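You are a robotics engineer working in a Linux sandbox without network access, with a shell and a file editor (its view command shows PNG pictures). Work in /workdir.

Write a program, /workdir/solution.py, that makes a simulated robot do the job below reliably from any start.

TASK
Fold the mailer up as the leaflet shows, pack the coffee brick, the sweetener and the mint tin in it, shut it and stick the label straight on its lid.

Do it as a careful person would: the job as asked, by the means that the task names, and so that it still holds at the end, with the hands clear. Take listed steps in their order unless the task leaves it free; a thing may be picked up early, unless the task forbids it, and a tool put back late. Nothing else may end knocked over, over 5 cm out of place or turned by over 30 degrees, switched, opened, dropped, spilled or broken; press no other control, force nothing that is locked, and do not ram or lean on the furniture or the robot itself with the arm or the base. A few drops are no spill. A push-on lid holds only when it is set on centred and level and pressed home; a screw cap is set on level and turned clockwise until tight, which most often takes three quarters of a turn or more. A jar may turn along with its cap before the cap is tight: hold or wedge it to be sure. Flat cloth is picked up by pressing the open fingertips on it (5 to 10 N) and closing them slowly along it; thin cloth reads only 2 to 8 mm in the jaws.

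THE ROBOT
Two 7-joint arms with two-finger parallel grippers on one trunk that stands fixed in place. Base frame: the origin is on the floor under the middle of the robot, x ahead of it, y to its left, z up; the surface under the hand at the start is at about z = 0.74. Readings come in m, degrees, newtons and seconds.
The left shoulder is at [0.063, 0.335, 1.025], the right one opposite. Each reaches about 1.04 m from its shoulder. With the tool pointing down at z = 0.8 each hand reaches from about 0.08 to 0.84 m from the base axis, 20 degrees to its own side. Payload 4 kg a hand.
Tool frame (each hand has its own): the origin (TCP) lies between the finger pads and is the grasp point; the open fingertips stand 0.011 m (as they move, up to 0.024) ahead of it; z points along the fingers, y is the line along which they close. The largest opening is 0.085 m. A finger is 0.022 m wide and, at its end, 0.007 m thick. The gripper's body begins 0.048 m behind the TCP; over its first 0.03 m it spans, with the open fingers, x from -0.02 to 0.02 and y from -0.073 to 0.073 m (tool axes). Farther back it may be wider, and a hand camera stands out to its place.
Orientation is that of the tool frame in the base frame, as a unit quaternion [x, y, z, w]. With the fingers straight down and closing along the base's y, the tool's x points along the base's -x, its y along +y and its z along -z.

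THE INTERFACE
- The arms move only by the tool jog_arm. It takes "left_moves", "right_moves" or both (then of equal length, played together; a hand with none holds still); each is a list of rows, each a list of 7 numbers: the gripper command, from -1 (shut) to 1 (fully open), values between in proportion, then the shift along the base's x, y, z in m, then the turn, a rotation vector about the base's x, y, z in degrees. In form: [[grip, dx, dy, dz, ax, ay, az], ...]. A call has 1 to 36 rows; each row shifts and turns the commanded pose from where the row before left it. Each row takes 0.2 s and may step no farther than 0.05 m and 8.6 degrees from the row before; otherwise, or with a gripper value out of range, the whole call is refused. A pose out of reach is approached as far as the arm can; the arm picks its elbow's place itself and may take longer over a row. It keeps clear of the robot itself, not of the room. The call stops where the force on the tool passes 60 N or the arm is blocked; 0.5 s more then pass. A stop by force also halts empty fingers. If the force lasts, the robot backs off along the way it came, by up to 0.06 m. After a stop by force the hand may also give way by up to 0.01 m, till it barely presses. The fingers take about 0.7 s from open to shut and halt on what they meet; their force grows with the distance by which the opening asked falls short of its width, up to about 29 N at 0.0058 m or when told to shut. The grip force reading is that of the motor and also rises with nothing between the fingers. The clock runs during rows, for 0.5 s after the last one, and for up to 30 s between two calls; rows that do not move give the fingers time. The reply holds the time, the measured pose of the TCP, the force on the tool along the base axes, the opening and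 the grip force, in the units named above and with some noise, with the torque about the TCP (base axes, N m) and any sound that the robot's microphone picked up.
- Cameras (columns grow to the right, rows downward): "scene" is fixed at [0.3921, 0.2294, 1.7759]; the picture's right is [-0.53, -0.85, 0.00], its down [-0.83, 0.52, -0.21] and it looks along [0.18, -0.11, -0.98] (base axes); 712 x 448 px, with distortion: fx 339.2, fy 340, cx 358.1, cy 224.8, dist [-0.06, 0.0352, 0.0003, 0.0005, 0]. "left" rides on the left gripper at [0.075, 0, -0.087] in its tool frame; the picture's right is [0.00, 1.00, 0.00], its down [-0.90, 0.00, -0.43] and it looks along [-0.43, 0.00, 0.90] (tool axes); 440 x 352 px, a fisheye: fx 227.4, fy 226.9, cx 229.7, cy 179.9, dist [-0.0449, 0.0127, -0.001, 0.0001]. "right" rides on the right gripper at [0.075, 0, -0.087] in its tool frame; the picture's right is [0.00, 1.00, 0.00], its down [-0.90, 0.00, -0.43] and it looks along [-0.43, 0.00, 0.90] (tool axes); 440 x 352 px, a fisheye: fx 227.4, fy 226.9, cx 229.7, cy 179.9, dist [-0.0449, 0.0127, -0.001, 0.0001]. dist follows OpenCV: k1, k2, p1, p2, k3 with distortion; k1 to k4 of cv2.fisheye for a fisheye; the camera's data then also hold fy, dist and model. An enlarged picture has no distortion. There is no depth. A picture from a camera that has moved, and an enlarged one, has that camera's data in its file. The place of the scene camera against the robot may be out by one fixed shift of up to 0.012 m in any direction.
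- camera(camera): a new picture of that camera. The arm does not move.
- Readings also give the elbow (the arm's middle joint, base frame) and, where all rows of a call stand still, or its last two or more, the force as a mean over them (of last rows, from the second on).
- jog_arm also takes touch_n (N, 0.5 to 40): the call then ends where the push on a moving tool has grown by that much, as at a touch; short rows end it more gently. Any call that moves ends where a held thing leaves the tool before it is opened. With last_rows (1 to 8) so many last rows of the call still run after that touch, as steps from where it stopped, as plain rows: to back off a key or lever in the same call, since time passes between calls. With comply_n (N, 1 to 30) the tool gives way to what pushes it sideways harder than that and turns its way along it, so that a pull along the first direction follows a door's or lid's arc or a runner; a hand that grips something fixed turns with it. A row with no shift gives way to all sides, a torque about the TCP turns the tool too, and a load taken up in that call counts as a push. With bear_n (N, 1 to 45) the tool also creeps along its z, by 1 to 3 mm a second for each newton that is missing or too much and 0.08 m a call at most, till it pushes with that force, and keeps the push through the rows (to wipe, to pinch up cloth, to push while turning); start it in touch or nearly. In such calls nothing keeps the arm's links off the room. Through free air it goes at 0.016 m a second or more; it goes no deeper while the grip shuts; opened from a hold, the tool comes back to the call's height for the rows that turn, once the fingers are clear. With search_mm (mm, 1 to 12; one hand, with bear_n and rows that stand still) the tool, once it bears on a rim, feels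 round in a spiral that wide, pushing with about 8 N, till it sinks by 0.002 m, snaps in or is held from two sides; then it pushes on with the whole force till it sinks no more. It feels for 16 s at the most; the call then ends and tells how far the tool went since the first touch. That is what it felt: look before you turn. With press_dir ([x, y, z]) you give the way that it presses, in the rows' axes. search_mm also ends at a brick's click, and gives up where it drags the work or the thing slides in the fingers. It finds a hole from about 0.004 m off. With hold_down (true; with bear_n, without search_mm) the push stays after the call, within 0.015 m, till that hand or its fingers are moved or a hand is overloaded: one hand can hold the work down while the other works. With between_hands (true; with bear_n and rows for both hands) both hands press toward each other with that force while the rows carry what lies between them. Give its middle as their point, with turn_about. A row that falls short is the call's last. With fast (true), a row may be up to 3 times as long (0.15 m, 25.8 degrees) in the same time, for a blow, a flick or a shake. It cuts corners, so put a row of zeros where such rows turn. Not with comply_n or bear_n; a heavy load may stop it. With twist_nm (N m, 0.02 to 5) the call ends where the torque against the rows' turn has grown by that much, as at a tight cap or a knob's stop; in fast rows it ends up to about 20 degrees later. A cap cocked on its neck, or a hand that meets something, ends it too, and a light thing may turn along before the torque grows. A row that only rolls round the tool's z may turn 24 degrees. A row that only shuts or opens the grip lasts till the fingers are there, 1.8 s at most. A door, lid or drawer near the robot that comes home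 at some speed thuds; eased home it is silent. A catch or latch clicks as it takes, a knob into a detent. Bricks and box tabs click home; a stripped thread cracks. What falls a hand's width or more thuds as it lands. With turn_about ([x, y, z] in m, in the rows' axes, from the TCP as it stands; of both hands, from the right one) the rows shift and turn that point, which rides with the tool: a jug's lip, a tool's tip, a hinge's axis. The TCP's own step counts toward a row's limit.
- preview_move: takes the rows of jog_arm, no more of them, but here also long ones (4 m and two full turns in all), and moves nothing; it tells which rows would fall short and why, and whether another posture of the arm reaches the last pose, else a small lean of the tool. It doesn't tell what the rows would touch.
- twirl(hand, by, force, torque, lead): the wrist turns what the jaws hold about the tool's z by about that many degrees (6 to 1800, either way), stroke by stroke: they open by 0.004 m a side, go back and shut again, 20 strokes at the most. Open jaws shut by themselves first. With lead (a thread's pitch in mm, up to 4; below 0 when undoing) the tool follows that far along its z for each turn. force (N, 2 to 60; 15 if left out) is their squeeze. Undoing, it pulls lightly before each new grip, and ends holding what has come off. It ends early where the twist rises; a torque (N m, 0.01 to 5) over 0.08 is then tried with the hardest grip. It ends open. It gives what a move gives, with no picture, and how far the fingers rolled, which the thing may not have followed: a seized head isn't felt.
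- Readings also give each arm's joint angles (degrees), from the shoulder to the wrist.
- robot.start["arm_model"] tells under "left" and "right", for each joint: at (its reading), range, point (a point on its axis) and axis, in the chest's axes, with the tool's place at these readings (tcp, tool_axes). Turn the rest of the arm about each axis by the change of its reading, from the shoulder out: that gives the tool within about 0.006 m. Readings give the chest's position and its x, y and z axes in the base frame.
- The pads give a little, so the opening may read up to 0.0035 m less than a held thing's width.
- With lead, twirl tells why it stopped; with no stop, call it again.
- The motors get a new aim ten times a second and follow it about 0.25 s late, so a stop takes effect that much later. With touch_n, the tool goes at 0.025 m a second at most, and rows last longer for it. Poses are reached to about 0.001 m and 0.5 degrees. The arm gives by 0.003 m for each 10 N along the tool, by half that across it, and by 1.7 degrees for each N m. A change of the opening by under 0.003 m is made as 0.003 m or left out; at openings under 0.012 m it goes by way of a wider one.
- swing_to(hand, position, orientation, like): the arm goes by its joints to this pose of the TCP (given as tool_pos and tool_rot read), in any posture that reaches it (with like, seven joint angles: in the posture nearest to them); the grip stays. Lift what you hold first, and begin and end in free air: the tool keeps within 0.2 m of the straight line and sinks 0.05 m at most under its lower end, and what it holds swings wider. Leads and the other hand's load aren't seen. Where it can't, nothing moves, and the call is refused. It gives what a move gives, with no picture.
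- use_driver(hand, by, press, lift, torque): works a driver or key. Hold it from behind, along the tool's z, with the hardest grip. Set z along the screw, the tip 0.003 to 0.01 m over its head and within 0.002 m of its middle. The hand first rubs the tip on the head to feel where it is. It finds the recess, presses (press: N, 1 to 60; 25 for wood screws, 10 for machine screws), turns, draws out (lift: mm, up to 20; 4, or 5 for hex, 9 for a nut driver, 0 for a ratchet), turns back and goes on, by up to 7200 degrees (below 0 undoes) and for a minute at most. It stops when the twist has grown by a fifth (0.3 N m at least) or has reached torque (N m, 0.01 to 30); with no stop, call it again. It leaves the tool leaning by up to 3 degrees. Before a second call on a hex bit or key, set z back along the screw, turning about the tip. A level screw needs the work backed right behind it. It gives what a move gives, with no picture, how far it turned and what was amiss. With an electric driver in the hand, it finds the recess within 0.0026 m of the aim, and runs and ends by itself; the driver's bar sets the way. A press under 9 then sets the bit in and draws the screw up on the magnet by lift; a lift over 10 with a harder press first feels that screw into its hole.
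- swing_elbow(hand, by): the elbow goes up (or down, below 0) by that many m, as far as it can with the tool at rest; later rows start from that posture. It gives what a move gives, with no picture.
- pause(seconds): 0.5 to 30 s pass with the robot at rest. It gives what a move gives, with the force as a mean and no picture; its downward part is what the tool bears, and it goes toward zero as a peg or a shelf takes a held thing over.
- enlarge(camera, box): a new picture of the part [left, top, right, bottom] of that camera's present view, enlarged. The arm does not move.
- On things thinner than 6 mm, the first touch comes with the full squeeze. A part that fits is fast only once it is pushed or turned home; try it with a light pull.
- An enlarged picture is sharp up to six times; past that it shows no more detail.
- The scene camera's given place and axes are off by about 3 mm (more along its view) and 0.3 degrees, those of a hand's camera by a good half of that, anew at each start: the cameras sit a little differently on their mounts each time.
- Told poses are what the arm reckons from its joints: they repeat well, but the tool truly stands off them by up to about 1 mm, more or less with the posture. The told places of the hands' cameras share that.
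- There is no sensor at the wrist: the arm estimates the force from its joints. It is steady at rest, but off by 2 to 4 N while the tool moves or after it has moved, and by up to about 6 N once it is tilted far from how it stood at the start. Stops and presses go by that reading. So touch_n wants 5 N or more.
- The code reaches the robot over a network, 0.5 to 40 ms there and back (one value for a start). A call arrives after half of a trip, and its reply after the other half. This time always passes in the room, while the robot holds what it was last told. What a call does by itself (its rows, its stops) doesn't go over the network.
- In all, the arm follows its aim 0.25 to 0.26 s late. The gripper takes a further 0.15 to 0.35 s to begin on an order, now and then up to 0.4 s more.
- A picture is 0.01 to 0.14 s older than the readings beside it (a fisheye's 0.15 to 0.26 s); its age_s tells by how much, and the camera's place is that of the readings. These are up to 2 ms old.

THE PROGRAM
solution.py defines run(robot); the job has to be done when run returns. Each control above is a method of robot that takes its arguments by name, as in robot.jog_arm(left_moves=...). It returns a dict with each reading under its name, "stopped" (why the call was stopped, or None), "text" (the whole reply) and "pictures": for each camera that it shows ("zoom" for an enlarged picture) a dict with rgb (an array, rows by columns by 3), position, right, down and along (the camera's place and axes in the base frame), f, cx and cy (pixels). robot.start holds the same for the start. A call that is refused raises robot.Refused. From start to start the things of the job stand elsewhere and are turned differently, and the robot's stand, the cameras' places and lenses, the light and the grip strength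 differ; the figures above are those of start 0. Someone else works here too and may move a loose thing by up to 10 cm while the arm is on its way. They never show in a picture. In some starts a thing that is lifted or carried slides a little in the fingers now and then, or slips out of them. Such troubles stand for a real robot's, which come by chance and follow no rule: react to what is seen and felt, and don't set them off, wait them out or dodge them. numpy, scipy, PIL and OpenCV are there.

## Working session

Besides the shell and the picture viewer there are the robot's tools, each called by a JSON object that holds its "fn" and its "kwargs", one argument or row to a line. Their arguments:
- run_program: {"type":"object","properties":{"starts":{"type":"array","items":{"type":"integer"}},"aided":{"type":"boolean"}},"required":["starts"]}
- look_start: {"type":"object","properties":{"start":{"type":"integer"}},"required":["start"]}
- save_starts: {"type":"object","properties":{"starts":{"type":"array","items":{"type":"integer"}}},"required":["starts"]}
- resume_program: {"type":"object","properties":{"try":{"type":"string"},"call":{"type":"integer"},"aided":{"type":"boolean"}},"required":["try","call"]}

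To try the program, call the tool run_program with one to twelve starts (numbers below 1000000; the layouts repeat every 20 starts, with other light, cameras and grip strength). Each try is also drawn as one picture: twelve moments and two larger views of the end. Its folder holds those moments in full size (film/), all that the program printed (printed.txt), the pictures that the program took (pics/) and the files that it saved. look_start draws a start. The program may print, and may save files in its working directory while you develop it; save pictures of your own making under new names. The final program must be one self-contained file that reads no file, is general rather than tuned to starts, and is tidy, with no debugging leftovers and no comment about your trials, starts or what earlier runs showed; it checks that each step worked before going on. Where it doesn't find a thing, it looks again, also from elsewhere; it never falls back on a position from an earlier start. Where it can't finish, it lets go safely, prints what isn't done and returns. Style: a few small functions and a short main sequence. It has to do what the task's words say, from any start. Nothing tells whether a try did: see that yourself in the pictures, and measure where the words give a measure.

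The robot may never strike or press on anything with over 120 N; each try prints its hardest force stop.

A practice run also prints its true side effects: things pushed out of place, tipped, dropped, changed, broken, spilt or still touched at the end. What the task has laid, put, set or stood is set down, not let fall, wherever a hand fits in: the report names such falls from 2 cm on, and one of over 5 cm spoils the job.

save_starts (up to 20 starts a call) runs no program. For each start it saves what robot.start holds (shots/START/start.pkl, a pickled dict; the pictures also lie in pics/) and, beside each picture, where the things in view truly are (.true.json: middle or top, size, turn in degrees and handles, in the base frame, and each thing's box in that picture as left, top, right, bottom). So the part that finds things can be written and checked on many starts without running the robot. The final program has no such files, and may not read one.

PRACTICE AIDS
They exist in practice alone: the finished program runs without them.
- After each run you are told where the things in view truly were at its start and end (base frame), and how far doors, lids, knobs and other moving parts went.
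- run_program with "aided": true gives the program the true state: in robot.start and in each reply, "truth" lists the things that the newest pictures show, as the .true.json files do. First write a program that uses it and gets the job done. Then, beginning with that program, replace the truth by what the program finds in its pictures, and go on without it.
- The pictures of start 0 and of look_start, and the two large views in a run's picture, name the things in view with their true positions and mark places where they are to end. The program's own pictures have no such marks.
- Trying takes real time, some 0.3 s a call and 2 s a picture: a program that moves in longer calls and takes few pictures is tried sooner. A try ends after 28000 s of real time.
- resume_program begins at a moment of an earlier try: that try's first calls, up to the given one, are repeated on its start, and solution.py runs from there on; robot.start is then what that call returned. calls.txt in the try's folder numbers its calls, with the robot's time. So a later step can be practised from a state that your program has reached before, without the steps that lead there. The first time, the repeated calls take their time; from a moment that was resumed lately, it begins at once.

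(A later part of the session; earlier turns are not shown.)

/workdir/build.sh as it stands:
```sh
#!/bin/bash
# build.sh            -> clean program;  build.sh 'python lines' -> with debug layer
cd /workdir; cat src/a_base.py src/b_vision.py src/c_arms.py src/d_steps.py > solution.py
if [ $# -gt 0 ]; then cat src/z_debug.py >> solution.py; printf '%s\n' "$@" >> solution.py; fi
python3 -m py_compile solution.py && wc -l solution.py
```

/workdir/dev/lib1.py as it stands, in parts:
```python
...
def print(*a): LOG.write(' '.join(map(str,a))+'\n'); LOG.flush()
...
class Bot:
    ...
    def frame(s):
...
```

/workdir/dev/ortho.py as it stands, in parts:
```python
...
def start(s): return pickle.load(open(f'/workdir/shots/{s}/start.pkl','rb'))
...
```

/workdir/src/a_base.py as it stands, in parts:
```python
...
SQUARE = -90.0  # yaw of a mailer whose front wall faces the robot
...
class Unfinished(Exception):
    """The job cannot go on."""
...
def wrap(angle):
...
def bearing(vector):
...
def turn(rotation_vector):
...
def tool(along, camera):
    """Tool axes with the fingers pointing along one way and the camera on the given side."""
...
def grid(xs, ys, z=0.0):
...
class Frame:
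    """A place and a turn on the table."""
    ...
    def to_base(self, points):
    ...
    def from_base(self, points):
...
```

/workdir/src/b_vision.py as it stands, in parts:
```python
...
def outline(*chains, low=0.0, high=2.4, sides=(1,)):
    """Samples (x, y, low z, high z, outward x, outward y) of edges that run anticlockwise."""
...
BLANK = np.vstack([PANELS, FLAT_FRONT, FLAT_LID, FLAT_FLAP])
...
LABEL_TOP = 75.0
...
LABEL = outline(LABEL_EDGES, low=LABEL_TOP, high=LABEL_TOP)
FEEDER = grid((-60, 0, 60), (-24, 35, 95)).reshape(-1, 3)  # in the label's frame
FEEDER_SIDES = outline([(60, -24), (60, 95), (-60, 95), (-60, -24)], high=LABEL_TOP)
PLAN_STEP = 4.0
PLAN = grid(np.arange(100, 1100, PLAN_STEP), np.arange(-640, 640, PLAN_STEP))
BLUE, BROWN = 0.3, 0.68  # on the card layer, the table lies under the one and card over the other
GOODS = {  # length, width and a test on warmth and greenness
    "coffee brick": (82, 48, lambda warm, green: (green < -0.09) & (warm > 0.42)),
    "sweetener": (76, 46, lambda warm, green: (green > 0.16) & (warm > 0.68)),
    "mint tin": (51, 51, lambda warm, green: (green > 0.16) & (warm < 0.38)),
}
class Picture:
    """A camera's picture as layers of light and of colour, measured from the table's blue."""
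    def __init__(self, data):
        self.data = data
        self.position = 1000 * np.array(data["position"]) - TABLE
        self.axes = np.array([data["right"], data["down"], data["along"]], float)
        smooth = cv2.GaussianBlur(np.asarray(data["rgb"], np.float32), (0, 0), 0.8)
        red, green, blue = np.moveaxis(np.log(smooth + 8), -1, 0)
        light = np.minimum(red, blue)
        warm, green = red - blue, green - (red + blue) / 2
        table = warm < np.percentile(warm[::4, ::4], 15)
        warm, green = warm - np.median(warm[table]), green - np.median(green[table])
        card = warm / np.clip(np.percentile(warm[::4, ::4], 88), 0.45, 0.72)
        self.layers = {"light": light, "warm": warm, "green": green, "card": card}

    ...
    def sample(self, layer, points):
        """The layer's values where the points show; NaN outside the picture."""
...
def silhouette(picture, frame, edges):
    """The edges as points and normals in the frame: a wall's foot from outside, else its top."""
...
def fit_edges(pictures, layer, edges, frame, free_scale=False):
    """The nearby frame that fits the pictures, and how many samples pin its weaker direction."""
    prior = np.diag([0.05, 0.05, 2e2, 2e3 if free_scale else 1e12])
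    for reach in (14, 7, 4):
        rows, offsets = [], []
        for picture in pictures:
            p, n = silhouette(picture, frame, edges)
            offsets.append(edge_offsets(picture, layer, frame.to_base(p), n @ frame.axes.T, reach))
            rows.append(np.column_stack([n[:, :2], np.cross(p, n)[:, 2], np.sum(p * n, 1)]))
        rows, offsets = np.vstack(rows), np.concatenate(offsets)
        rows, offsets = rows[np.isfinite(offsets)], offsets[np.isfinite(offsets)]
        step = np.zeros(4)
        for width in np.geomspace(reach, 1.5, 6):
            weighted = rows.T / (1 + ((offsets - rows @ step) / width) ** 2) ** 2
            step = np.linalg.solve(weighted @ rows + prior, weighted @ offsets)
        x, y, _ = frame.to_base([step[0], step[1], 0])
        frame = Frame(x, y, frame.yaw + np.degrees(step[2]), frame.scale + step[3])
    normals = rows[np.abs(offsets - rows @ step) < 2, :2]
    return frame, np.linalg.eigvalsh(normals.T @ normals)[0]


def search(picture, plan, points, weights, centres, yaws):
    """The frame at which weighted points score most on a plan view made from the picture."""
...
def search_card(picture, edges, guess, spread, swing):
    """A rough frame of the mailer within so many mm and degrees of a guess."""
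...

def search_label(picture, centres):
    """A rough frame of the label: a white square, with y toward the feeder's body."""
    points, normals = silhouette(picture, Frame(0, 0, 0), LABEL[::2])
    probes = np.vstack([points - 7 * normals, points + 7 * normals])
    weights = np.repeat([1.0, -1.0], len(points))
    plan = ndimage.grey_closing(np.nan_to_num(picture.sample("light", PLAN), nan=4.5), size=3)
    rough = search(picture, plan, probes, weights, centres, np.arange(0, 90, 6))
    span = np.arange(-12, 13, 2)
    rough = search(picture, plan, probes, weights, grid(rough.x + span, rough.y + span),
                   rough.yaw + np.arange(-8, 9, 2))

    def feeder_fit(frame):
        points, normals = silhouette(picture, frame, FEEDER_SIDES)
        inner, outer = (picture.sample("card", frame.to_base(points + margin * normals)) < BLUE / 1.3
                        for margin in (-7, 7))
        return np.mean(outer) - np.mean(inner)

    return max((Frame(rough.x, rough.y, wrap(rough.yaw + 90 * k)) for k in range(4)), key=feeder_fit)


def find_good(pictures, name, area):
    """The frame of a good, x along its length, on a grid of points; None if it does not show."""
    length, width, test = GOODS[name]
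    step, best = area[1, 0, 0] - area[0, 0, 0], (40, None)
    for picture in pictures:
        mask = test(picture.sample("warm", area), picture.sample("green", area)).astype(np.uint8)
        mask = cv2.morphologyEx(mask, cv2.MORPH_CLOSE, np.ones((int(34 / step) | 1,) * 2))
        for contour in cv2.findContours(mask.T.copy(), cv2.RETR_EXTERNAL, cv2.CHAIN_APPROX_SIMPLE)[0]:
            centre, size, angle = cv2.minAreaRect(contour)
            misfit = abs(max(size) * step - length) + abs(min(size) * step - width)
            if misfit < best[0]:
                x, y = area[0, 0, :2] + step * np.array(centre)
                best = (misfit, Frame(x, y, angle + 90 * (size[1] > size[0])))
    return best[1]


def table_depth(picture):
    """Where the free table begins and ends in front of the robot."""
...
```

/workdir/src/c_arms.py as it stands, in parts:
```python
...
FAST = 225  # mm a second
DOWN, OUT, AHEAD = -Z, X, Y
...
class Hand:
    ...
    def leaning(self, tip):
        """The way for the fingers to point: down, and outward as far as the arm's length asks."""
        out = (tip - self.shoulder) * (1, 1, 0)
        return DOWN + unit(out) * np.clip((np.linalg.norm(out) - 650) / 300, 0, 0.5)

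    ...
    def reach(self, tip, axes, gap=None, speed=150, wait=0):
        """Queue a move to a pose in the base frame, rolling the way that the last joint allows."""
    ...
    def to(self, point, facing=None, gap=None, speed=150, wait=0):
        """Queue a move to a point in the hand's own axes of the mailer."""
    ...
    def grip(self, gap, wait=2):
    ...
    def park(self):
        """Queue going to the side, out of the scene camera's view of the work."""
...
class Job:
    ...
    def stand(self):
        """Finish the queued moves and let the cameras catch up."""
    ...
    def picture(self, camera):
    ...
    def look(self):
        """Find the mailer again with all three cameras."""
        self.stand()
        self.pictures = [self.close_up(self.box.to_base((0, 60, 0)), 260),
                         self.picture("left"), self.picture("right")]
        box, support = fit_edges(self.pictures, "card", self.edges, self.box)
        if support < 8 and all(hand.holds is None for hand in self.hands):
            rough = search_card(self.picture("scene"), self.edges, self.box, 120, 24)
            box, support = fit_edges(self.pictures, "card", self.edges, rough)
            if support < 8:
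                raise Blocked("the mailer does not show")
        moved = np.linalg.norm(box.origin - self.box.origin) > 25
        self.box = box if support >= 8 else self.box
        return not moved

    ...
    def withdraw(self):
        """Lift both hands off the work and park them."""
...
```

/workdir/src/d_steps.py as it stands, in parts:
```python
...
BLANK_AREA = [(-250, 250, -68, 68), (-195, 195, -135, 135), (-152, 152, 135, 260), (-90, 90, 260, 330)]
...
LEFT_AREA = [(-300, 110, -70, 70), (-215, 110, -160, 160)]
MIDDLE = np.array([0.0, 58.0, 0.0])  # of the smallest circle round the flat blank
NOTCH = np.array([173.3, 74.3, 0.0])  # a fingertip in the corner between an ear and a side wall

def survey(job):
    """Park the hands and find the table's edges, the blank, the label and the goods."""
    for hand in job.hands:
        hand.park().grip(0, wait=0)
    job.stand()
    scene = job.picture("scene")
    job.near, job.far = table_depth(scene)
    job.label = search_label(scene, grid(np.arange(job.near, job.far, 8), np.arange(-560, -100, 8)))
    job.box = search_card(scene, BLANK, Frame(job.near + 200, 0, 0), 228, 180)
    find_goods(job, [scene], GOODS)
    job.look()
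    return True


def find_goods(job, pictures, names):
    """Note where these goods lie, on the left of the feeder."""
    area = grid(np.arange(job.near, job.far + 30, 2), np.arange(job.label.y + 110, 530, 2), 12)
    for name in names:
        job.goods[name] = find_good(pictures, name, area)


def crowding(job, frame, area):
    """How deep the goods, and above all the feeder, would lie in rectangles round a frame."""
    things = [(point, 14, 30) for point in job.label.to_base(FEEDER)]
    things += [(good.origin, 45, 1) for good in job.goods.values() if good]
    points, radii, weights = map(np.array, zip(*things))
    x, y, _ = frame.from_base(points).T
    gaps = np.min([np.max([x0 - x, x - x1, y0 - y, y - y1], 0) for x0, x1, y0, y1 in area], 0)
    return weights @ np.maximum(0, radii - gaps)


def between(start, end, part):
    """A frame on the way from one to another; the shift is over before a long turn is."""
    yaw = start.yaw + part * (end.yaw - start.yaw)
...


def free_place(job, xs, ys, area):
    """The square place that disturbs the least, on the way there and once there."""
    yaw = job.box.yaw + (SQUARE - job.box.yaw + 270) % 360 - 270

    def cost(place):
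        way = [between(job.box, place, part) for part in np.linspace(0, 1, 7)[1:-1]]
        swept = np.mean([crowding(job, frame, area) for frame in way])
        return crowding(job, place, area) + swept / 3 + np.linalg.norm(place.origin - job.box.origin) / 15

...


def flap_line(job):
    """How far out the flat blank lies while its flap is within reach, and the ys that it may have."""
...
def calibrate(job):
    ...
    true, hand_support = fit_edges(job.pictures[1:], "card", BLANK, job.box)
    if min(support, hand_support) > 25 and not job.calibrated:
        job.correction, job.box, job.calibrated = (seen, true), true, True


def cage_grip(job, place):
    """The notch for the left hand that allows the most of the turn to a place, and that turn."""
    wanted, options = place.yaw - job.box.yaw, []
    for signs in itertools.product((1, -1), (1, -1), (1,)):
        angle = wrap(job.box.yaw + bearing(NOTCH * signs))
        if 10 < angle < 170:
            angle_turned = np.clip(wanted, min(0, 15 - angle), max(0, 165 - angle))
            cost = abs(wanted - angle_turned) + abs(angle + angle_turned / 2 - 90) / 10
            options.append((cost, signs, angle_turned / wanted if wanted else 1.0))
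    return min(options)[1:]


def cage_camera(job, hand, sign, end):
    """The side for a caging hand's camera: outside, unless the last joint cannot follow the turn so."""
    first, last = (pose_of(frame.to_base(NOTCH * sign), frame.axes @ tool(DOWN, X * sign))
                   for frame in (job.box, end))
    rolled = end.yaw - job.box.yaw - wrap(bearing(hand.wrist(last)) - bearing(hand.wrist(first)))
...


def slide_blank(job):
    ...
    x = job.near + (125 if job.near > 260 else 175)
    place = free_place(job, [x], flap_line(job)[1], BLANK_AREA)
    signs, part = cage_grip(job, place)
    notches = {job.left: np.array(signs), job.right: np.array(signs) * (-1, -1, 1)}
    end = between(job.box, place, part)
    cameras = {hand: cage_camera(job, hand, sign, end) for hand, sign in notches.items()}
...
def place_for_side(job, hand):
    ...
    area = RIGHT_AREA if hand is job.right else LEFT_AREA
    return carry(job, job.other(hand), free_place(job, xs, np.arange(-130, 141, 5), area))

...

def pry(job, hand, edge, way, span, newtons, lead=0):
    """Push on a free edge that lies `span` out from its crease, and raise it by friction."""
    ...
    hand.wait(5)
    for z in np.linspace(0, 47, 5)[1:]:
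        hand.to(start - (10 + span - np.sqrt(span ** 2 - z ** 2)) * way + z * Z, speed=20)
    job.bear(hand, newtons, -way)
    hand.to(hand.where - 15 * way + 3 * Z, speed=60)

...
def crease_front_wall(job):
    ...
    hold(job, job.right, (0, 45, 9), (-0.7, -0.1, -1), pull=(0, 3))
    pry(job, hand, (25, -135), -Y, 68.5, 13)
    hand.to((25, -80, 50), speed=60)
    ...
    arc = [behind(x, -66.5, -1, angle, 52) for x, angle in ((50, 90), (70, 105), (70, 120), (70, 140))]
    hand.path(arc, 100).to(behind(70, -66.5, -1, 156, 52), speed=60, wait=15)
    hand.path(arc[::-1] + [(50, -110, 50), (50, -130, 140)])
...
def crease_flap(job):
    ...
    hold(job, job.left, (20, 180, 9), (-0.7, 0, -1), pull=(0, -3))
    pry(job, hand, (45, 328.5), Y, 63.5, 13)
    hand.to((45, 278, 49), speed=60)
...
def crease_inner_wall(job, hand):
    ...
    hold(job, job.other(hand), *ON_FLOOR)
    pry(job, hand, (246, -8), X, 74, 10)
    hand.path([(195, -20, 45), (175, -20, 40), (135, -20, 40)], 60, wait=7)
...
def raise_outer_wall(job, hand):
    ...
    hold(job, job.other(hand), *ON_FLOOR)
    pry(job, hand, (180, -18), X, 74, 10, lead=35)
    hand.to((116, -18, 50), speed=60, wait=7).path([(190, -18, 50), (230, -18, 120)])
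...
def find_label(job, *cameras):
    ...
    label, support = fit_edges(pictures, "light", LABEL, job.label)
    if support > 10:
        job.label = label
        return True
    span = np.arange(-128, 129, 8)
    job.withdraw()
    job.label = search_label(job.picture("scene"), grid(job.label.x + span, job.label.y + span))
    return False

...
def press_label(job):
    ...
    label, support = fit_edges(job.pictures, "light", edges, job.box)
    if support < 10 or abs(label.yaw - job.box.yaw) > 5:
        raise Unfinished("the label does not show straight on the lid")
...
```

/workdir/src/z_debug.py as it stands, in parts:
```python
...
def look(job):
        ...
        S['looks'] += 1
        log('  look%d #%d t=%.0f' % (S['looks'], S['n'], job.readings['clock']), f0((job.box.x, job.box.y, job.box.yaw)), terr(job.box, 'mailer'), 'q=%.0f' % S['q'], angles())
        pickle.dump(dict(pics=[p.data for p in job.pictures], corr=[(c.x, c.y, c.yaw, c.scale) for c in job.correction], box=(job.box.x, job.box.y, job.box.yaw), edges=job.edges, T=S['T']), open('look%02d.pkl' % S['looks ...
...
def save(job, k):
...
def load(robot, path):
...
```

```bash
cd /workdir && cat dev/s3.py | cut -c1-280; sed -n 80,140p dev/s1.py | cut -c1-280
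```

```text
def fold_flap(b,h):
    R=tool((0,0,-1),(1,0,0)); f=lambda y,z,w=60:(0,y+w/2,z-6,R,w)
    b.go(h,[(230,0,290,R,60),(200,120,290),f(85,290),f(80,246)])
    b.go(h,[f(y,z) for y,z in ((58,244),(42,238),(28,222),(20,200),(20,178),(24,166))],speed=0.06); b.rep('flap',[h])
    b.go(h,[f(18,185),f(18,215),f(18,240),f(18,270),(230,0,270)],speed=0.1); b.shot('flap',c=(0,0,100),half=0.2); b.rep('rest',[h])
def shut_lid(b,h):
    H=np.array([66.5,70.1])
    def clamp(al,psi,r=48,w=82):
        L=np.array([-cos(al),sin(al)]); N=np.array([sin(al),cos(al)]); C=H+129.6*L
        f=180-al+psi; F=C+r*np.array([cos(f),sin(f)])+1.2*np.array([sin(f),-cos(f)])
        q=F-H-1.2*N; u=q@L-np.sqrt(w*w-(q@N)**2); B=H+u*L+1.2*N
        d=unit(B-F); a=np.array([d[1],-d[0]]); c=(F+B)/2+a*12.5
        return (0,c[0],c[1],tool((0,a[0],a[1]),(1,0,0)),w)
    R=tool((0,0,-1),(1,0,0))
    def down(al,u,t):
        B=H+u*np.array([-cos(al),sin(al)])+1.2*np.array([sin(al),cos(al)]); a=np.array([sin(t),-cos(t)]); c=B-42*np.array([cos(t),sin(t)])+12.5*a
        return (0,*c,tool((0,*a),(1,0,0)),84)
    b.go(h,[(230,0,270,R,84),(0,42,270),(0,42,200)])
    for a in ((88,122,0),(78,120,-3),(70,118,-10),(60,112,-18)): b.go(h,down(*a),speed=0.06); b.rep('lid',[h])
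    for a in ((50,55),(46,70),(40,90),(34,104),(30,109),(26,109),(22,107,38)):
        b.go(h,clamp(*a),speed=0.04); b.rep('clamp',[h])
    for a in ((18,56,0),(12,56,-4),(6,56,-7),(0,56,-10),(-4,56,-10),(-8,56,-10)): b.go(h,down(*a),speed=0.04); b.rep('home',[h])
    b.go(h,(0,-35,110)); b.rep('off',[h])
    q=np.add(p,d); b.go(h,(*(q+unit(d)*5),-2),speed=0.06,wait=1); b.go(h,(*q,-2)); b.rep('drag',[h]); unhold(b,h); b.frame()
def ears(b,h,s,peak=150):
    for e,R in ((-1,tool((-0.45*s,-0.2,-1),(s,0,0))),(1,tool((-0.55*s,0.35,-1),(s,0,0)))):
        def at(a,r=50,z=14):
            o=11+4*sin(a)
            return (s*(100+r*cos(a)+o*sin(a)),e*(69-r*sin(a)+o*cos(a)),z)
        b.go(h,[(s*200,e*30,110,R),(s*190,e*140,110),(s*143,e*140,14),(s*143,e*115,14)])
        b.go(h,[at(a) for a in (0,30,60,90)],speed=0.08); b.rep("ear90",[h])
        b.go(h,[at(a) for a in (110,135,peak)],speed=0.08,wait=2); b.pause(1); b.rep('ear',[h])
        b.shot('ear%d%d'%(s,e),c=(0,0,30),half=0.17)
        b.go(h,[at(a) for a in (135,110,90,70)]+[(s*150,e*10,40),(s*190,e*10,110)],speed=0.1); b.rep('rest',[h])
def side_crease(b,h,s):
    b.go(h,(s*265,0,110,tool((0,0,-1),(s,0,0)),0))
    pry(b,h,(s*246,-8),(s,0),74,10,46)
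    p=b.loc(b.cmd[h][0]); b.go(h,[(p[0]-s*15,-10,46),(s*195,-20,45),(s*175,-20,40),(s*150,-20,40),(s*135,-20,40)],speed=0.06); b.pause(1); b.rep('creased',[h]); b.shot('cr'); assert b.T['mailer %s inner wall'%h]['now']+b.T['mailer %s wall top'%h]['now']>60
    b.go(h,[(s*200,-20,45),(s*235,-20,45)]); b.sync(h)
def side_up(b,h,s):
    pry(b,h,(s*180,-18),(s,0),74,10,48,far=35)
    p=b.loc(b.cmd[h][0]); b.go(h,[(p[0]-s*15,-18,50),(s*116,-18,50)],speed=0.06); b.pause(1); b.shot('up%d'%s,c=(s*60,0,30),half=0.17); b.rep('up',[h]); 
    b.go(h,[(s*190,-18,50)]); b.sync(h); b.go(h,(s*230,-18,120)); b.shot('rest%d'%s,c=(s*60,0,30),half=0.17); b.rep('rest',[h])
def side_roll(b,h,s):
    w=50
    def at(beta,r,off,lean,g=w):
        u=np.array([cos(beta),sin(beta)]); n=np.array([-sin(beta),cos(beta)]); c=np.array([103.2,1.2])+r*u+off*n+np.array([-cos(lean),sin(lean)])*g/2
        return (s*c[0],0,c[1],rot(Y,s*lean)@tool((0,0.4,-1),(0,1,0)),g)
    b.go(h,at(50,110,-12,50))
    b.go(h,[at(*a) for a in ((50,70,-12,50),(50,55,-9,50),(70,55,-2,50),(87,55,-2,45),(87,55,-2,30),(87,55,-2,15),(87,50,-2,5),(87,38,-2,0,46),(88,28,-2,0,36),(90,22,-2,0,24))],speed=0.06); b.rep('roll',[h])
    b.go(h,(s*97,0,20,16),speed=0.03,wait=2)
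    b.go(h,(s*99.5,0,20,11),speed=0.03,wait=3); b.rep('c11',[h])
    b.go(h,(s*99.5,0,5),speed=0.02,wait=2); b.go(h,(0,),wait=3); b.rep('shut',[h])
    for i in range(2): b.go(h,(),wait=25,bear_n=44,press_dir=[0,0,-1]); b.rep('bear',[h])
    b.go(h,(s*100,0,25,30),speed=0.03,wait=2); b.sync(h); b.rep('open',[h]); b.go(h,(s*100,-20,150));  b.go(h,(s*250,-50,200)); b.shot('done%d'%s,c=(s*60,0,30),half=0.17); b.rep('done',[h])
def square_walls(b,h,s):
    R=tool((-0.3*s,0,-1),(s,0,0))
    b.go(h,[(s*200,-60,120,R),(s*75,-115,110),(s*75,-115,50)]); b.go(h,(s*75,-72,50),speed=0.05,wait=1); b.rep('fw',[h]); b.go(h,[(s*75,-115,50),(s*75,-115,120),(s*220,0,240),(s*200,150,240),(s*65,150,230),(s*65,140,180)])
    b.go(h,(s*65,58,180),speed=0.06,wait=1); b.rep('bw',[h]); b.go(h,[(s*65,120,180),(s*65,140,240),(s*220,140,240),(s*240,0,200)]); b.shot('sq',c=(s*60,0,30),half=0.17); b.rep('squared',[h])
```

```bash
cd /workdir && python3 - <<'E'
import re
def sub(path, pairs):
    s=open(path).read()
    for a,b in pairs:
        if isinstance(a,tuple):
            i=s.index(a[0]); j=s.index(a[1],i); s=s[:i]+b+s[j:]
        else:
            assert s.count(a)==1,(a,s.count(a)); s=s.replace(a,b)
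    open(path,'w').write(s)
open('dev/sub.py','w').write('''def sub(path, pairs):
    s=open('/workdir/src/'+path).read()
    for a,b in pairs:
        if isinstance(a,tuple):
            i=s.index(a[0]); j=s.index(a[1],i); s=s[:i]+b+s[j:]
        else:
            assert s.count(a)==1,(a,s.count(a)); s=s.replace(a,b)
    open('/workdir/src/'+path,'w').write(s)
''')
sub('src/b_vision.py',[
("FEEDER = grid((-60, 0, 60), (-24, 35, 95)).reshape(-1, 3)  # in the label's frame\nFEEDER_SIDES = outline([(60, -24), (60, 95), (-60, 95), (-60, -24)], high=LABEL_TOP)",
 "FEEDER = outline([(60, -24), (60, 95), (-60, 95), (-60, -24)], high=LABEL_TOP)  # in the label's frame"),
('and how many samples pin its weaker direction."""','and how well they pin its weaker direction (1 is well)."""'),
("    return frame, np.linalg.eigvalsh(normals.T @ normals)[0]",
 "    seen, known = (np.linalg.eigvalsh(each.T @ each)[0] for each in (normals, edges[:, 4:]))\n    return frame, seen / known"),
(("def search_label(","def find_good("),'''def search_square(picture, centres):
    """A rough frame of the label, as a white square whose turn is known to a quarter."""
    points, normals = silhouette(picture, Frame(0, 0, 0), LABEL[::2])
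    probes = np.vstack([points - 7 * normals, points + 7 * normals])
    weights = np.repeat([1.0, -1.0], len(points))
    plan = ndimage.grey_closing(np.nan_to_num(picture.sample("light", PLAN), nan=4.5), size=3)
    rough = search(picture, plan, probes, weights, centres, np.arange(0, 90, 6))
    span = np.arange(-12, 13, 2)
    return search(picture, plan, probes, weights, grid(rough.x + span, rough.y + span),
                  rough.yaw + np.arange(-8, 9, 2))


def search_label(pictures, centres):
    """The label's frame, with y toward the dark feeder's body; None if it does not show."""
    def feeder_fit(frame):
        probes = frame.to_base(grid((-45, -22, 0, 22, 45), (65, 80), LABEL_TOP))
        return np.nanmean([picture.sample("light", probes) for picture in pictures])

    fits = [fit_edges([each], "light", LABEL, search_square(each, centres)) for each in pictures]
    label, support = max(fits, key=lambda fit: fit[1])
    turns = [Frame(label.x, label.y, wrap(label.yaw + 90 * quarter)) for quarter in range(4)]
    return min(turns, key=feeder_fit) if support > 0.35 else None


'''),
])
sub('src/c_arms.py',[
("np.clip((np.linalg.norm(out) - 650) / 300, 0, 0.5)","np.clip((np.hypot(np.linalg.norm(out), tip[2] + 49) - 705) / 250, 0, 0.5)"),
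("        if support < 8 and all(","        if support < SURE and all("),
("            if support < 8:\n","            if support < SURE:\n"),
("box if support >= 8 else","box if support >= SURE else"),
])
sub('src/b_vision.py',[("BLUE, BROWN =","SURE = 0.35  # the support from which a fit of edges is trusted\nBLUE, BROWN ="),("if support > 0.35 else","if support > SURE else")])
sub('src/d_steps.py',[
(("def survey(job)","def find_goods("),'''def survey(job):
    """Park the hands and find the table's edges, the blank, the label and the goods."""
    for hand in job.hands:
        hand.park().grip(0, wait=0)
    job.stand()
    scene = job.picture("scene")
    job.near, job.far = table_depth(scene)
    job.box = search_card(scene, BLANK, Frame(job.near + 200, 0, 0), 228, 180)
    job.look()
    locate_label(job, scene, job.pictures[2])
    find_goods(job, [scene, job.pictures[1]], GOODS)
    return True


def locate_label(job, *pictures):
    """Search for the label in these pictures, and then in new ones from other places."""
    centres = grid(np.arange(job.near, job.far, 8), np.arange(-560, -100, 8))
    places = [(300, -480, 270), (560, -330, 240), (400, -150, 270)]
    while (label := search_label(pictures, centres)) is None:
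        if not places:
            raise Unfinished("the label does not show")
        job.right.reach(places.pop(0), tool(DOWN, -Y), speed=FAST)
        job.stand()
        pictures = job.picture("scene"), job.picture("right")
    job.label = label


'''),
(("def crowding(","def between("),'''def crowding(job, frame, area):
    """How deep the goods, and above all the feeder, would lie in rectangles round a frame."""
    def depths(points, radius):
        x, y, _ = frame.from_base(np.reshape(points, (-1, 3))).T
        gaps = np.min([np.max([x0 - x, x - x1, y0 - y, y - y1], 0) for x0, x1, y0, y1 in area], 0)
        return np.maximum(0, radius - gaps)

    goods = [good.origin for good in job.goods.values() if good]
    return 20 * depths(job.label.to_base(FEEDER[::2, :3]), 18).max() + depths(goods, 45).sum()


'''),
("np.linspace(0, 1, 7)[1:-1]]\n        swept = np.mean(","np.linspace(0, 1, stops)[1:-1]]\n        swept = np.max("),
("    yaw = job.box.yaw + (SQUARE - job.box.yaw + 270) % 360 - 270\n","    yaw = job.box.yaw + (SQUARE - job.box.yaw + 270) % 360 - 270\n    stops = 5 + int(abs(yaw - job.box.yaw) / 8)\n"),
("+ swept / 3 +","+ swept / 2 +"),
(("def cage_grip(","def cage_camera("),'''def cage_grip(job, place):
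    """The hands' notches that allow the most of the turn to a place, and that part of the turn."""
    wanted, options = place.yaw - job.box.yaw, []
    for signs in itertools.product((1, -1), (1, -1), (1,)):
        notches = {job.left: np.array(signs), job.right: np.array(signs) * (-1, -1, 1)}
        angle = wrap(job.box.yaw + bearing(NOTCH * signs))
        turned = np.clip(wanted, min(0, 15 - angle), max(0, 165 - angle))
        stretch = max(np.linalg.norm((job.box.to_base(NOTCH * sign) - hand.shoulder)[:2])
                      for hand, sign in notches.items())
        cost = abs(wanted - turned) + abs(angle + turned / 2 - 90) / 10 + 3 * max(0, stretch - 700)
        if 10 < angle < 170:
            options.append((cost, notches, turned / wanted if wanted else 1.0))
    return min(options, key=lambda option: option[0])[1:]


'''),
("flap_line(job)[1], BLANK_AREA)\n    signs, part = cage_grip(job, place)\n    notches = {job.left: np.array(signs), job.right: np.array(signs) * (-1, -1, 1)}\n","ACROSS, BLANK_AREA)\n    notches, part = cage_grip(job, place)\n"),
("free_place(job, xs, np.arange(-130, 141, 5), area)","free_place(job, xs, ACROSS, area)"),
("MIDDLE = np.array([0.0, 58","ACROSS = np.arange(-130, 141, 5)  # the ys at which both hands can work on the mailer\nMIDDLE = np.array([0.0, 58"),
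("min(support, hand_support) > 25","min(support, hand_support) > 0.25"),
("def pry(job, hand, edge, way, span, newtons, lead=0):","def pry(job, hand, edge, way, span, rise, newtons, lead=0):"),
("np.linspace(0, 47, 5)","np.linspace(0, rise, 6)"),
("hand.to(hand.where - 15 * way + 3 * Z, speed=60)","hand.to(hand.where - 15 * way, speed=60)"),
("-Y, 68.5, 13)","-Y, 68.5, 58, 14)"),("Y, 63.5, 13)","Y, 63.5, 54, 14)"),
("(246, -8), X, 74, 10)","(246, -8), X, 74, 48, 10)"),("X, 74, 10, lead=35)","X, 74, 48, 10, lead=35)"),
("-1, 156, 52), speed=60, wait=15)","-1, 160, 52), speed=60, wait=25)"),
("    if support > 10:\n        job.label = label\n        return True\n    span = np.arange(-128, 129, 8)\n    job.withdraw()\n    job.label = search_label(job.picture(\"scene\"), grid(job.label.x + span, job.label.y + span))\n",
 "    if support > SURE:\n        job.label = label\n        return True\n    job.withdraw()\n    locate_label(job, job.picture(\"scene\"), job.picture(\"right\"))\n"),
("    if support < 10 or abs","    if support < SURE or abs"),
])
s=open('src/z_debug.py').read().replace("'q=%.0f'","'q=%.2f'"); open('src/z_debug.py','w').write(s)
E
cat > dev/v3.py <<'E'
import sys,json,glob,pickle
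for f in ('a_base','b_vision','c_arms','d_steps'): exec(open(f'/workdir/src/{f}.py').read())
from PIL import Image
def pic(p):
    d=json.load(open(p[:-3]+'json')); d=d.get('camera',d); d['rgb']=np.array(Image.open(p).convert('RGB')); return Picture(d)
def truth(s):
    T={}
    for f in glob.glob(f'/workdir/shots/{s}/pics/*.true.json'):
        j=json.load(open(f))
        for t in (j if isinstance(j,list) else j['things']): T[t['name']]=t
    return T
def show(tag,ps,t):
    near,far=table_depth(ps[0]); t0=time.time(); c=grid(np.arange(near,far,8), np.arange(-560, -100, 8))
    f=search_label(ps,c); q=[fit_edges([p],'light',LABEL,search_square(p,c))[1] for p in ps]
    print(tag,f and '%.0f %.0f %.0f'%(f.x-t['centre'][0]*1000,f.y-t['centre'][1]*1000,wrap(f.yaw-t['yaw'])),np.round(q,2),'%.1fs'%((time.time()-t0)/2))
if __name__=='__main__':
  for s in range(20):
    P=pickle.load(open(f'/workdir/shots/{s}/start.pkl','rb'))['pictures']; show(s,[Picture(P['scene']),Picture(P['right'])],truth(s)['label'])
  for s in (3,4,9,13):
    d=f'/workdir/runs/082_start{s}/'; L=pickle.load(open(d+'look01.pkl','rb')); show('run%d'%s,[pic(d+'pics/003_scene.png'),Picture(L['pics'][2])],truth(s)['label'])
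E
python3 dev/v3.py
```

```text
0 -6 -4 -1 [0.5 0.5] 1.3s
1 9 0 0 [0.5 0.5] 1.2s
2 -1 -0 -0 [0.43 0.17] 1.3s
3 -1 1 -91 [0.3 0.5] 1.4s
4 -3 2 90 [0.5  0.03] 1.3s
5 -2 -6 90 [0.47 0.2 ] 1.3s
6 4 3 -90 [0.67 0.03] 1.4s
7 -0 3 -91 [0.43 0.17] 1.4s
8 2 -1 -89 [0.   0.47] 1.4s
9 1 6 0 [0.5 0.5] 1.2s
10 -1 1 90 [0.27 0.77] 1.4s
11 0 2 90 [0.5  0.57] 1.3s
12 -13 -5 -90 [0.83 0.2 ] 1.4s
13 4 8 -90 [0.53 0.3 ] 1.4s
14 1 -10 -92 [0.37 0.43] 1.3s
15 -1 -0 90 [0.43 0.57] 1.3s
16 1 -1 -90 [0.33 0.5 ] 1.4s
17 -5 5 -90 [0.5  0.47] 1.3s
18 1 -2 -1 [0.53 0.83] 1.4s
19 -1 -1 -90 [0.5 0.9] 1.4s
run3 -1 -4 -90 [0.9 0.1] 1.4s
run4 -2 3 -90 [0.73 0.1 ] 1.3s
run9 None [0.13 0.13] 1.4s
run13 3 9 -90 [0.93 0.47] 1.3s
```

```bash
cd /workdir && python3 - <<'E'
import pickle,numpy as np
from PIL import Image
ims=[]
for s in (3,4,9,13):
    L=pickle.load(open(f'runs/082_start{s}/look01.pkl','rb')); ims.append(np.vstack([np.array(L['pics'][k]['rgb']) for k in (2,1)]))
Image.fromarray(np.hstack(ims).astype(np.uint8)).save('/tmp/a.png')
E
```

```text
(no output)
```

View /tmp/a.png

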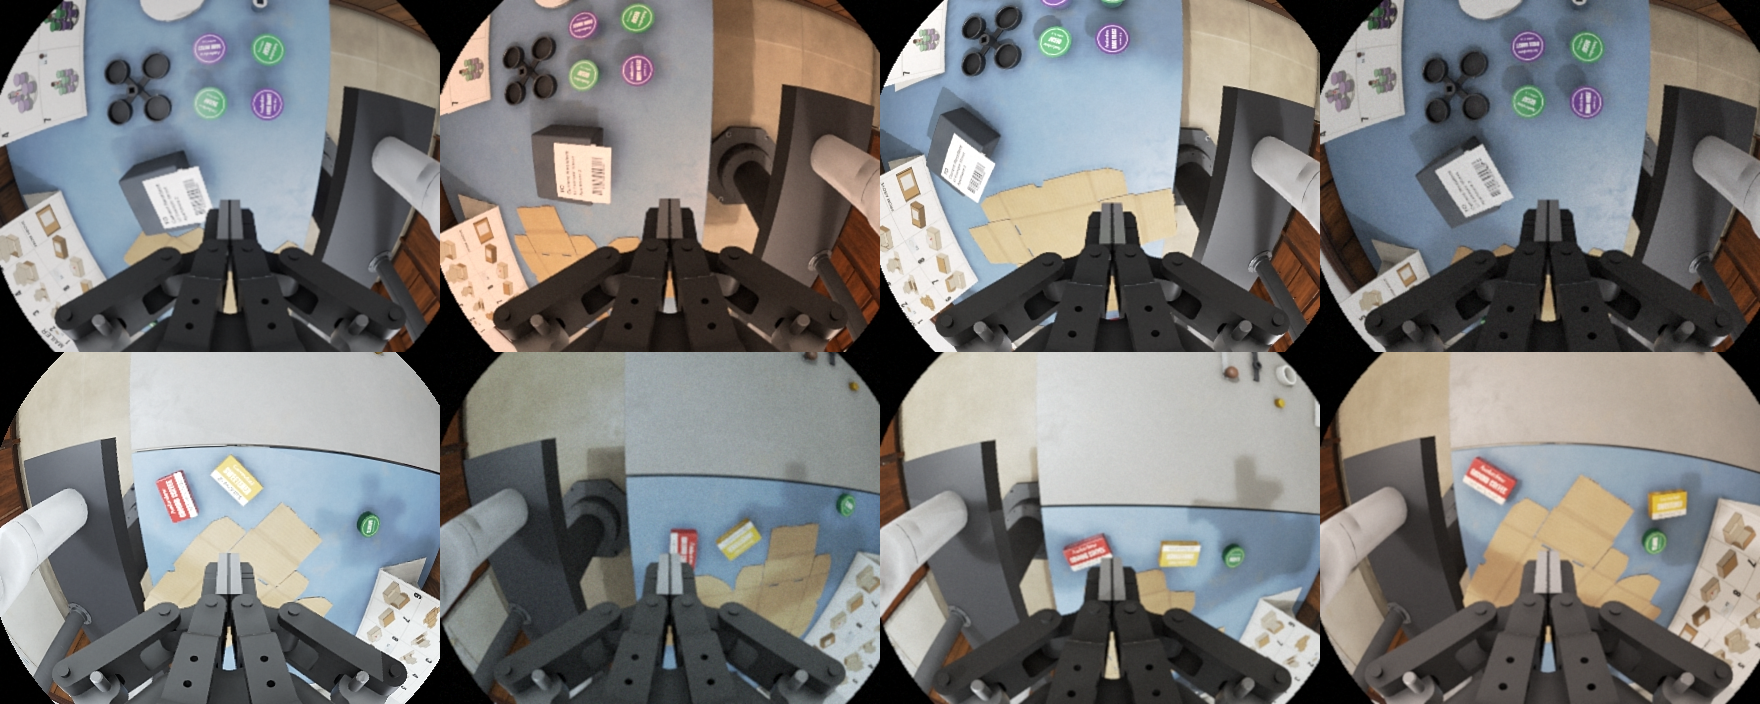

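```bash
cd /workdir && cat > dev/v4.py <<'E'
exec(open('/workdir/dev/v3.py').read().split("if __name__")[0])
ims=[]
for s in (3,4,9,13):
    d=f'/workdir/runs/082_start{s}/'; L=pickle.load(open(d+'look01.pkl','rb')); p=Picture(L['pics'][2]); t=truth(s)['label']; tf=Frame(t['centre'][0]*1000,t['centre'][1]*1000,t['yaw'])
    near,far=table_depth(pic(d+'pics/003_scene.png')); c=grid(np.arange(near,far,8), np.arange(-560, -100, 8))
    f=search_square(p,c); g,q=fit_edges([p],'light',LABEL,tf)
    print(s,'rough',round(f.x-tf.x),round(f.y-tf.y),round(f.yaw-tf.yaw)%90,'from truth',round(g.x-tf.x,1),round(g.y-tf.y,1),round(g.yaw-tf.yaw,1),q)
    A=tf.to_base(grid(np.arange(-130,130,.8),np.arange(-130,130,.8),75))
    ims.append(np.vstack([np.nan_to_num(p.sample('light',A)-3)*100,np.nan_to_num(p.sample('card',A))*150+60]))
Image.fromarray(np.clip(np.hstack(ims),0,255).astype(np.uint8)).save('/tmp/a.png')
E
python3 dev/v4.py
```

```text
3 rough 303 -259 19 from truth 0.4 -1.0 -0.7 0.7666666666666667
4 rough 263 -201 40 from truth -0.1 -1.6 0.4 0.7666666666666667
9 rough 127 -202 72 from truth -0.3 3.1 -0.1 0.8333333333333334
13 rough 4 -2 89 from truth 1.0 0.6 0.1 0.5
```

View /tmp/a.png

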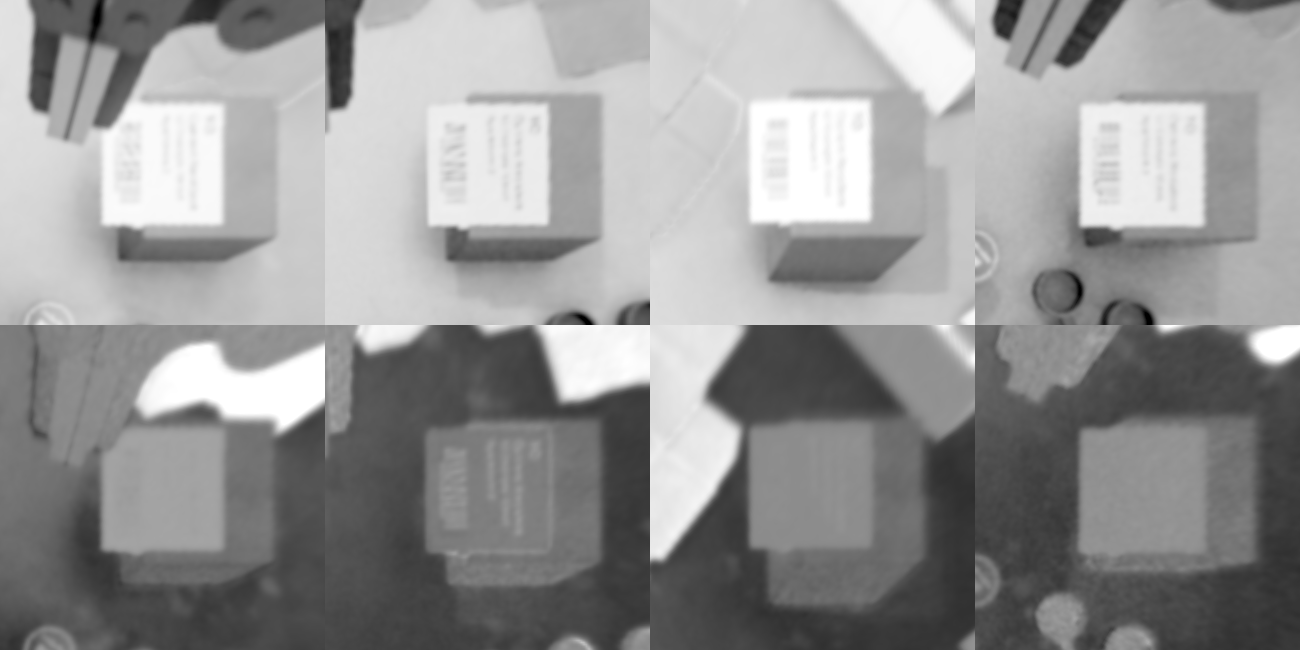

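```bash
cd /workdir && python3 - <<'E'
exec(open('dev/sub.py').read())
sub('b_vision.py',[
("    plan = ndimage.grey_closing(np.nan_to_num(picture.sample(\"light\", PLAN), nan=4.5), size=3)\n",
 "    plan = ndimage.grey_closing(np.nan_to_num(picture.sample(\"light\", PLAN)), size=3).clip(-0.2, 0.4)\n"),
("        card = warm /","        light -= np.median(light[table])\n        card = warm /"),
(("    def feeder_fit(frame):","    fits = ["),'''    def feeder_fit(frame):
        steps = []
        for picture in pictures:
            points, normals = silhouette(picture, frame, FEEDER)
            inner, outer = (picture.sample("light", frame.to_base(points + margin * normals))
                            for margin in (-6, 6))
            steps.append(np.clip(outer - inner, -0.3, 0.3) * (inner < 0))
        return np.nansum(steps)

'''),("return min(turns, key=feeder_fit)","return max(turns, key=feeder_fit)")])
E
python3 dev/v3.py
```

```text
0 -6 -4 -1 [0.5 0.5] 1.3s
1 9 0 0 [0.5 0.5] 1.3s
2 -1 3 -0 [0.43 0.57] 1.3s
3 -1 1 -1 [0.43 0.5 ] 1.4s
4 -2 0 0 [0.5  0.93] 1.3s
5 -2 -3 0 [0.47 0.57] 1.3s
6 4 4 0 [0.73 0.27] 1.3s
7 -5 -2 -1 [0.43 0.47] 1.4s
8 2 -1 1 [0.33 0.47] 1.3s
9 1 6 0 [0.5 0.5] 1.2s
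10 -1 1 -0 [0.43 0.73] 1.3s
11 0 2 0 [0.5  0.57] 1.3s
12 -13 -5 0 [0.83 0.3 ] 1.4s
13 4 8 -0 [0.53 0.3 ] 1.3s
14 -0 -6 -1 [0.43 0.43] 1.3s
15 -1 -0 1 [0.43 0.57] 1.3s
16 1 -1 0 [0.3 0.5] 1.3s
17 -5 5 -0 [0.53 0.5 ] 1.3s
18 1 -2 -1 [0.5 0.8] 1.3s
19 -1 -1 -0 [0.5 0.9] 1.3s
run3 -1 -4 -0 [0.9 0.7] 1.3s
run4 -0 -2 0 [0.73 0.9 ] 1.3s
run9 -0 3 -0 [0.5  0.83] 1.2s
run13 3 9 -0 [0.93 0.47] 1.2s
```

```bash
cd /workdir && python3 dev/dry.py 4 9 19 8 | cut -c1-200 | head -4; ./build.sh 'LAST=99'
```

```text
 4 449,45(c0) 400,-40(c16) 470,100(c124) 470,-110(c0) 510,30(c0) t=546 fold_flap/l:466-721,122 take_label/r:335-512,207 lay_label/r:258-307,257 press_label/r:261-466,257
 9 401,-95(c0) 350,-95(c0) 470,-95(c0) 470,-130(c0) 510,30(c0) t=514 fold_flap/l:466-721,122 take_label/r:255-512,255 lay_label/r:258-307,257 press_label/r:261-466,257
19 395,-115(c0) 375,-120(c1) 470,80(c183) 470,-80(c75) 510,30(c0) t=487 fold_flap/l:466-721,122 take_label/r:512-535,172 lay_label/r:258-307,257 press_label/r:261-466,257
 8 403,-30(c0) 350,-30(c0) 470,30(c35) 470,-100(c0) 510,30(c0) t=491 raise_lid/r:363-669,161 fold_flap/l:466-721,122 take_label/r:512-555,172 lay_label/r:258-307,257 press_label/r:261-466,257
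1368 solution.py
```

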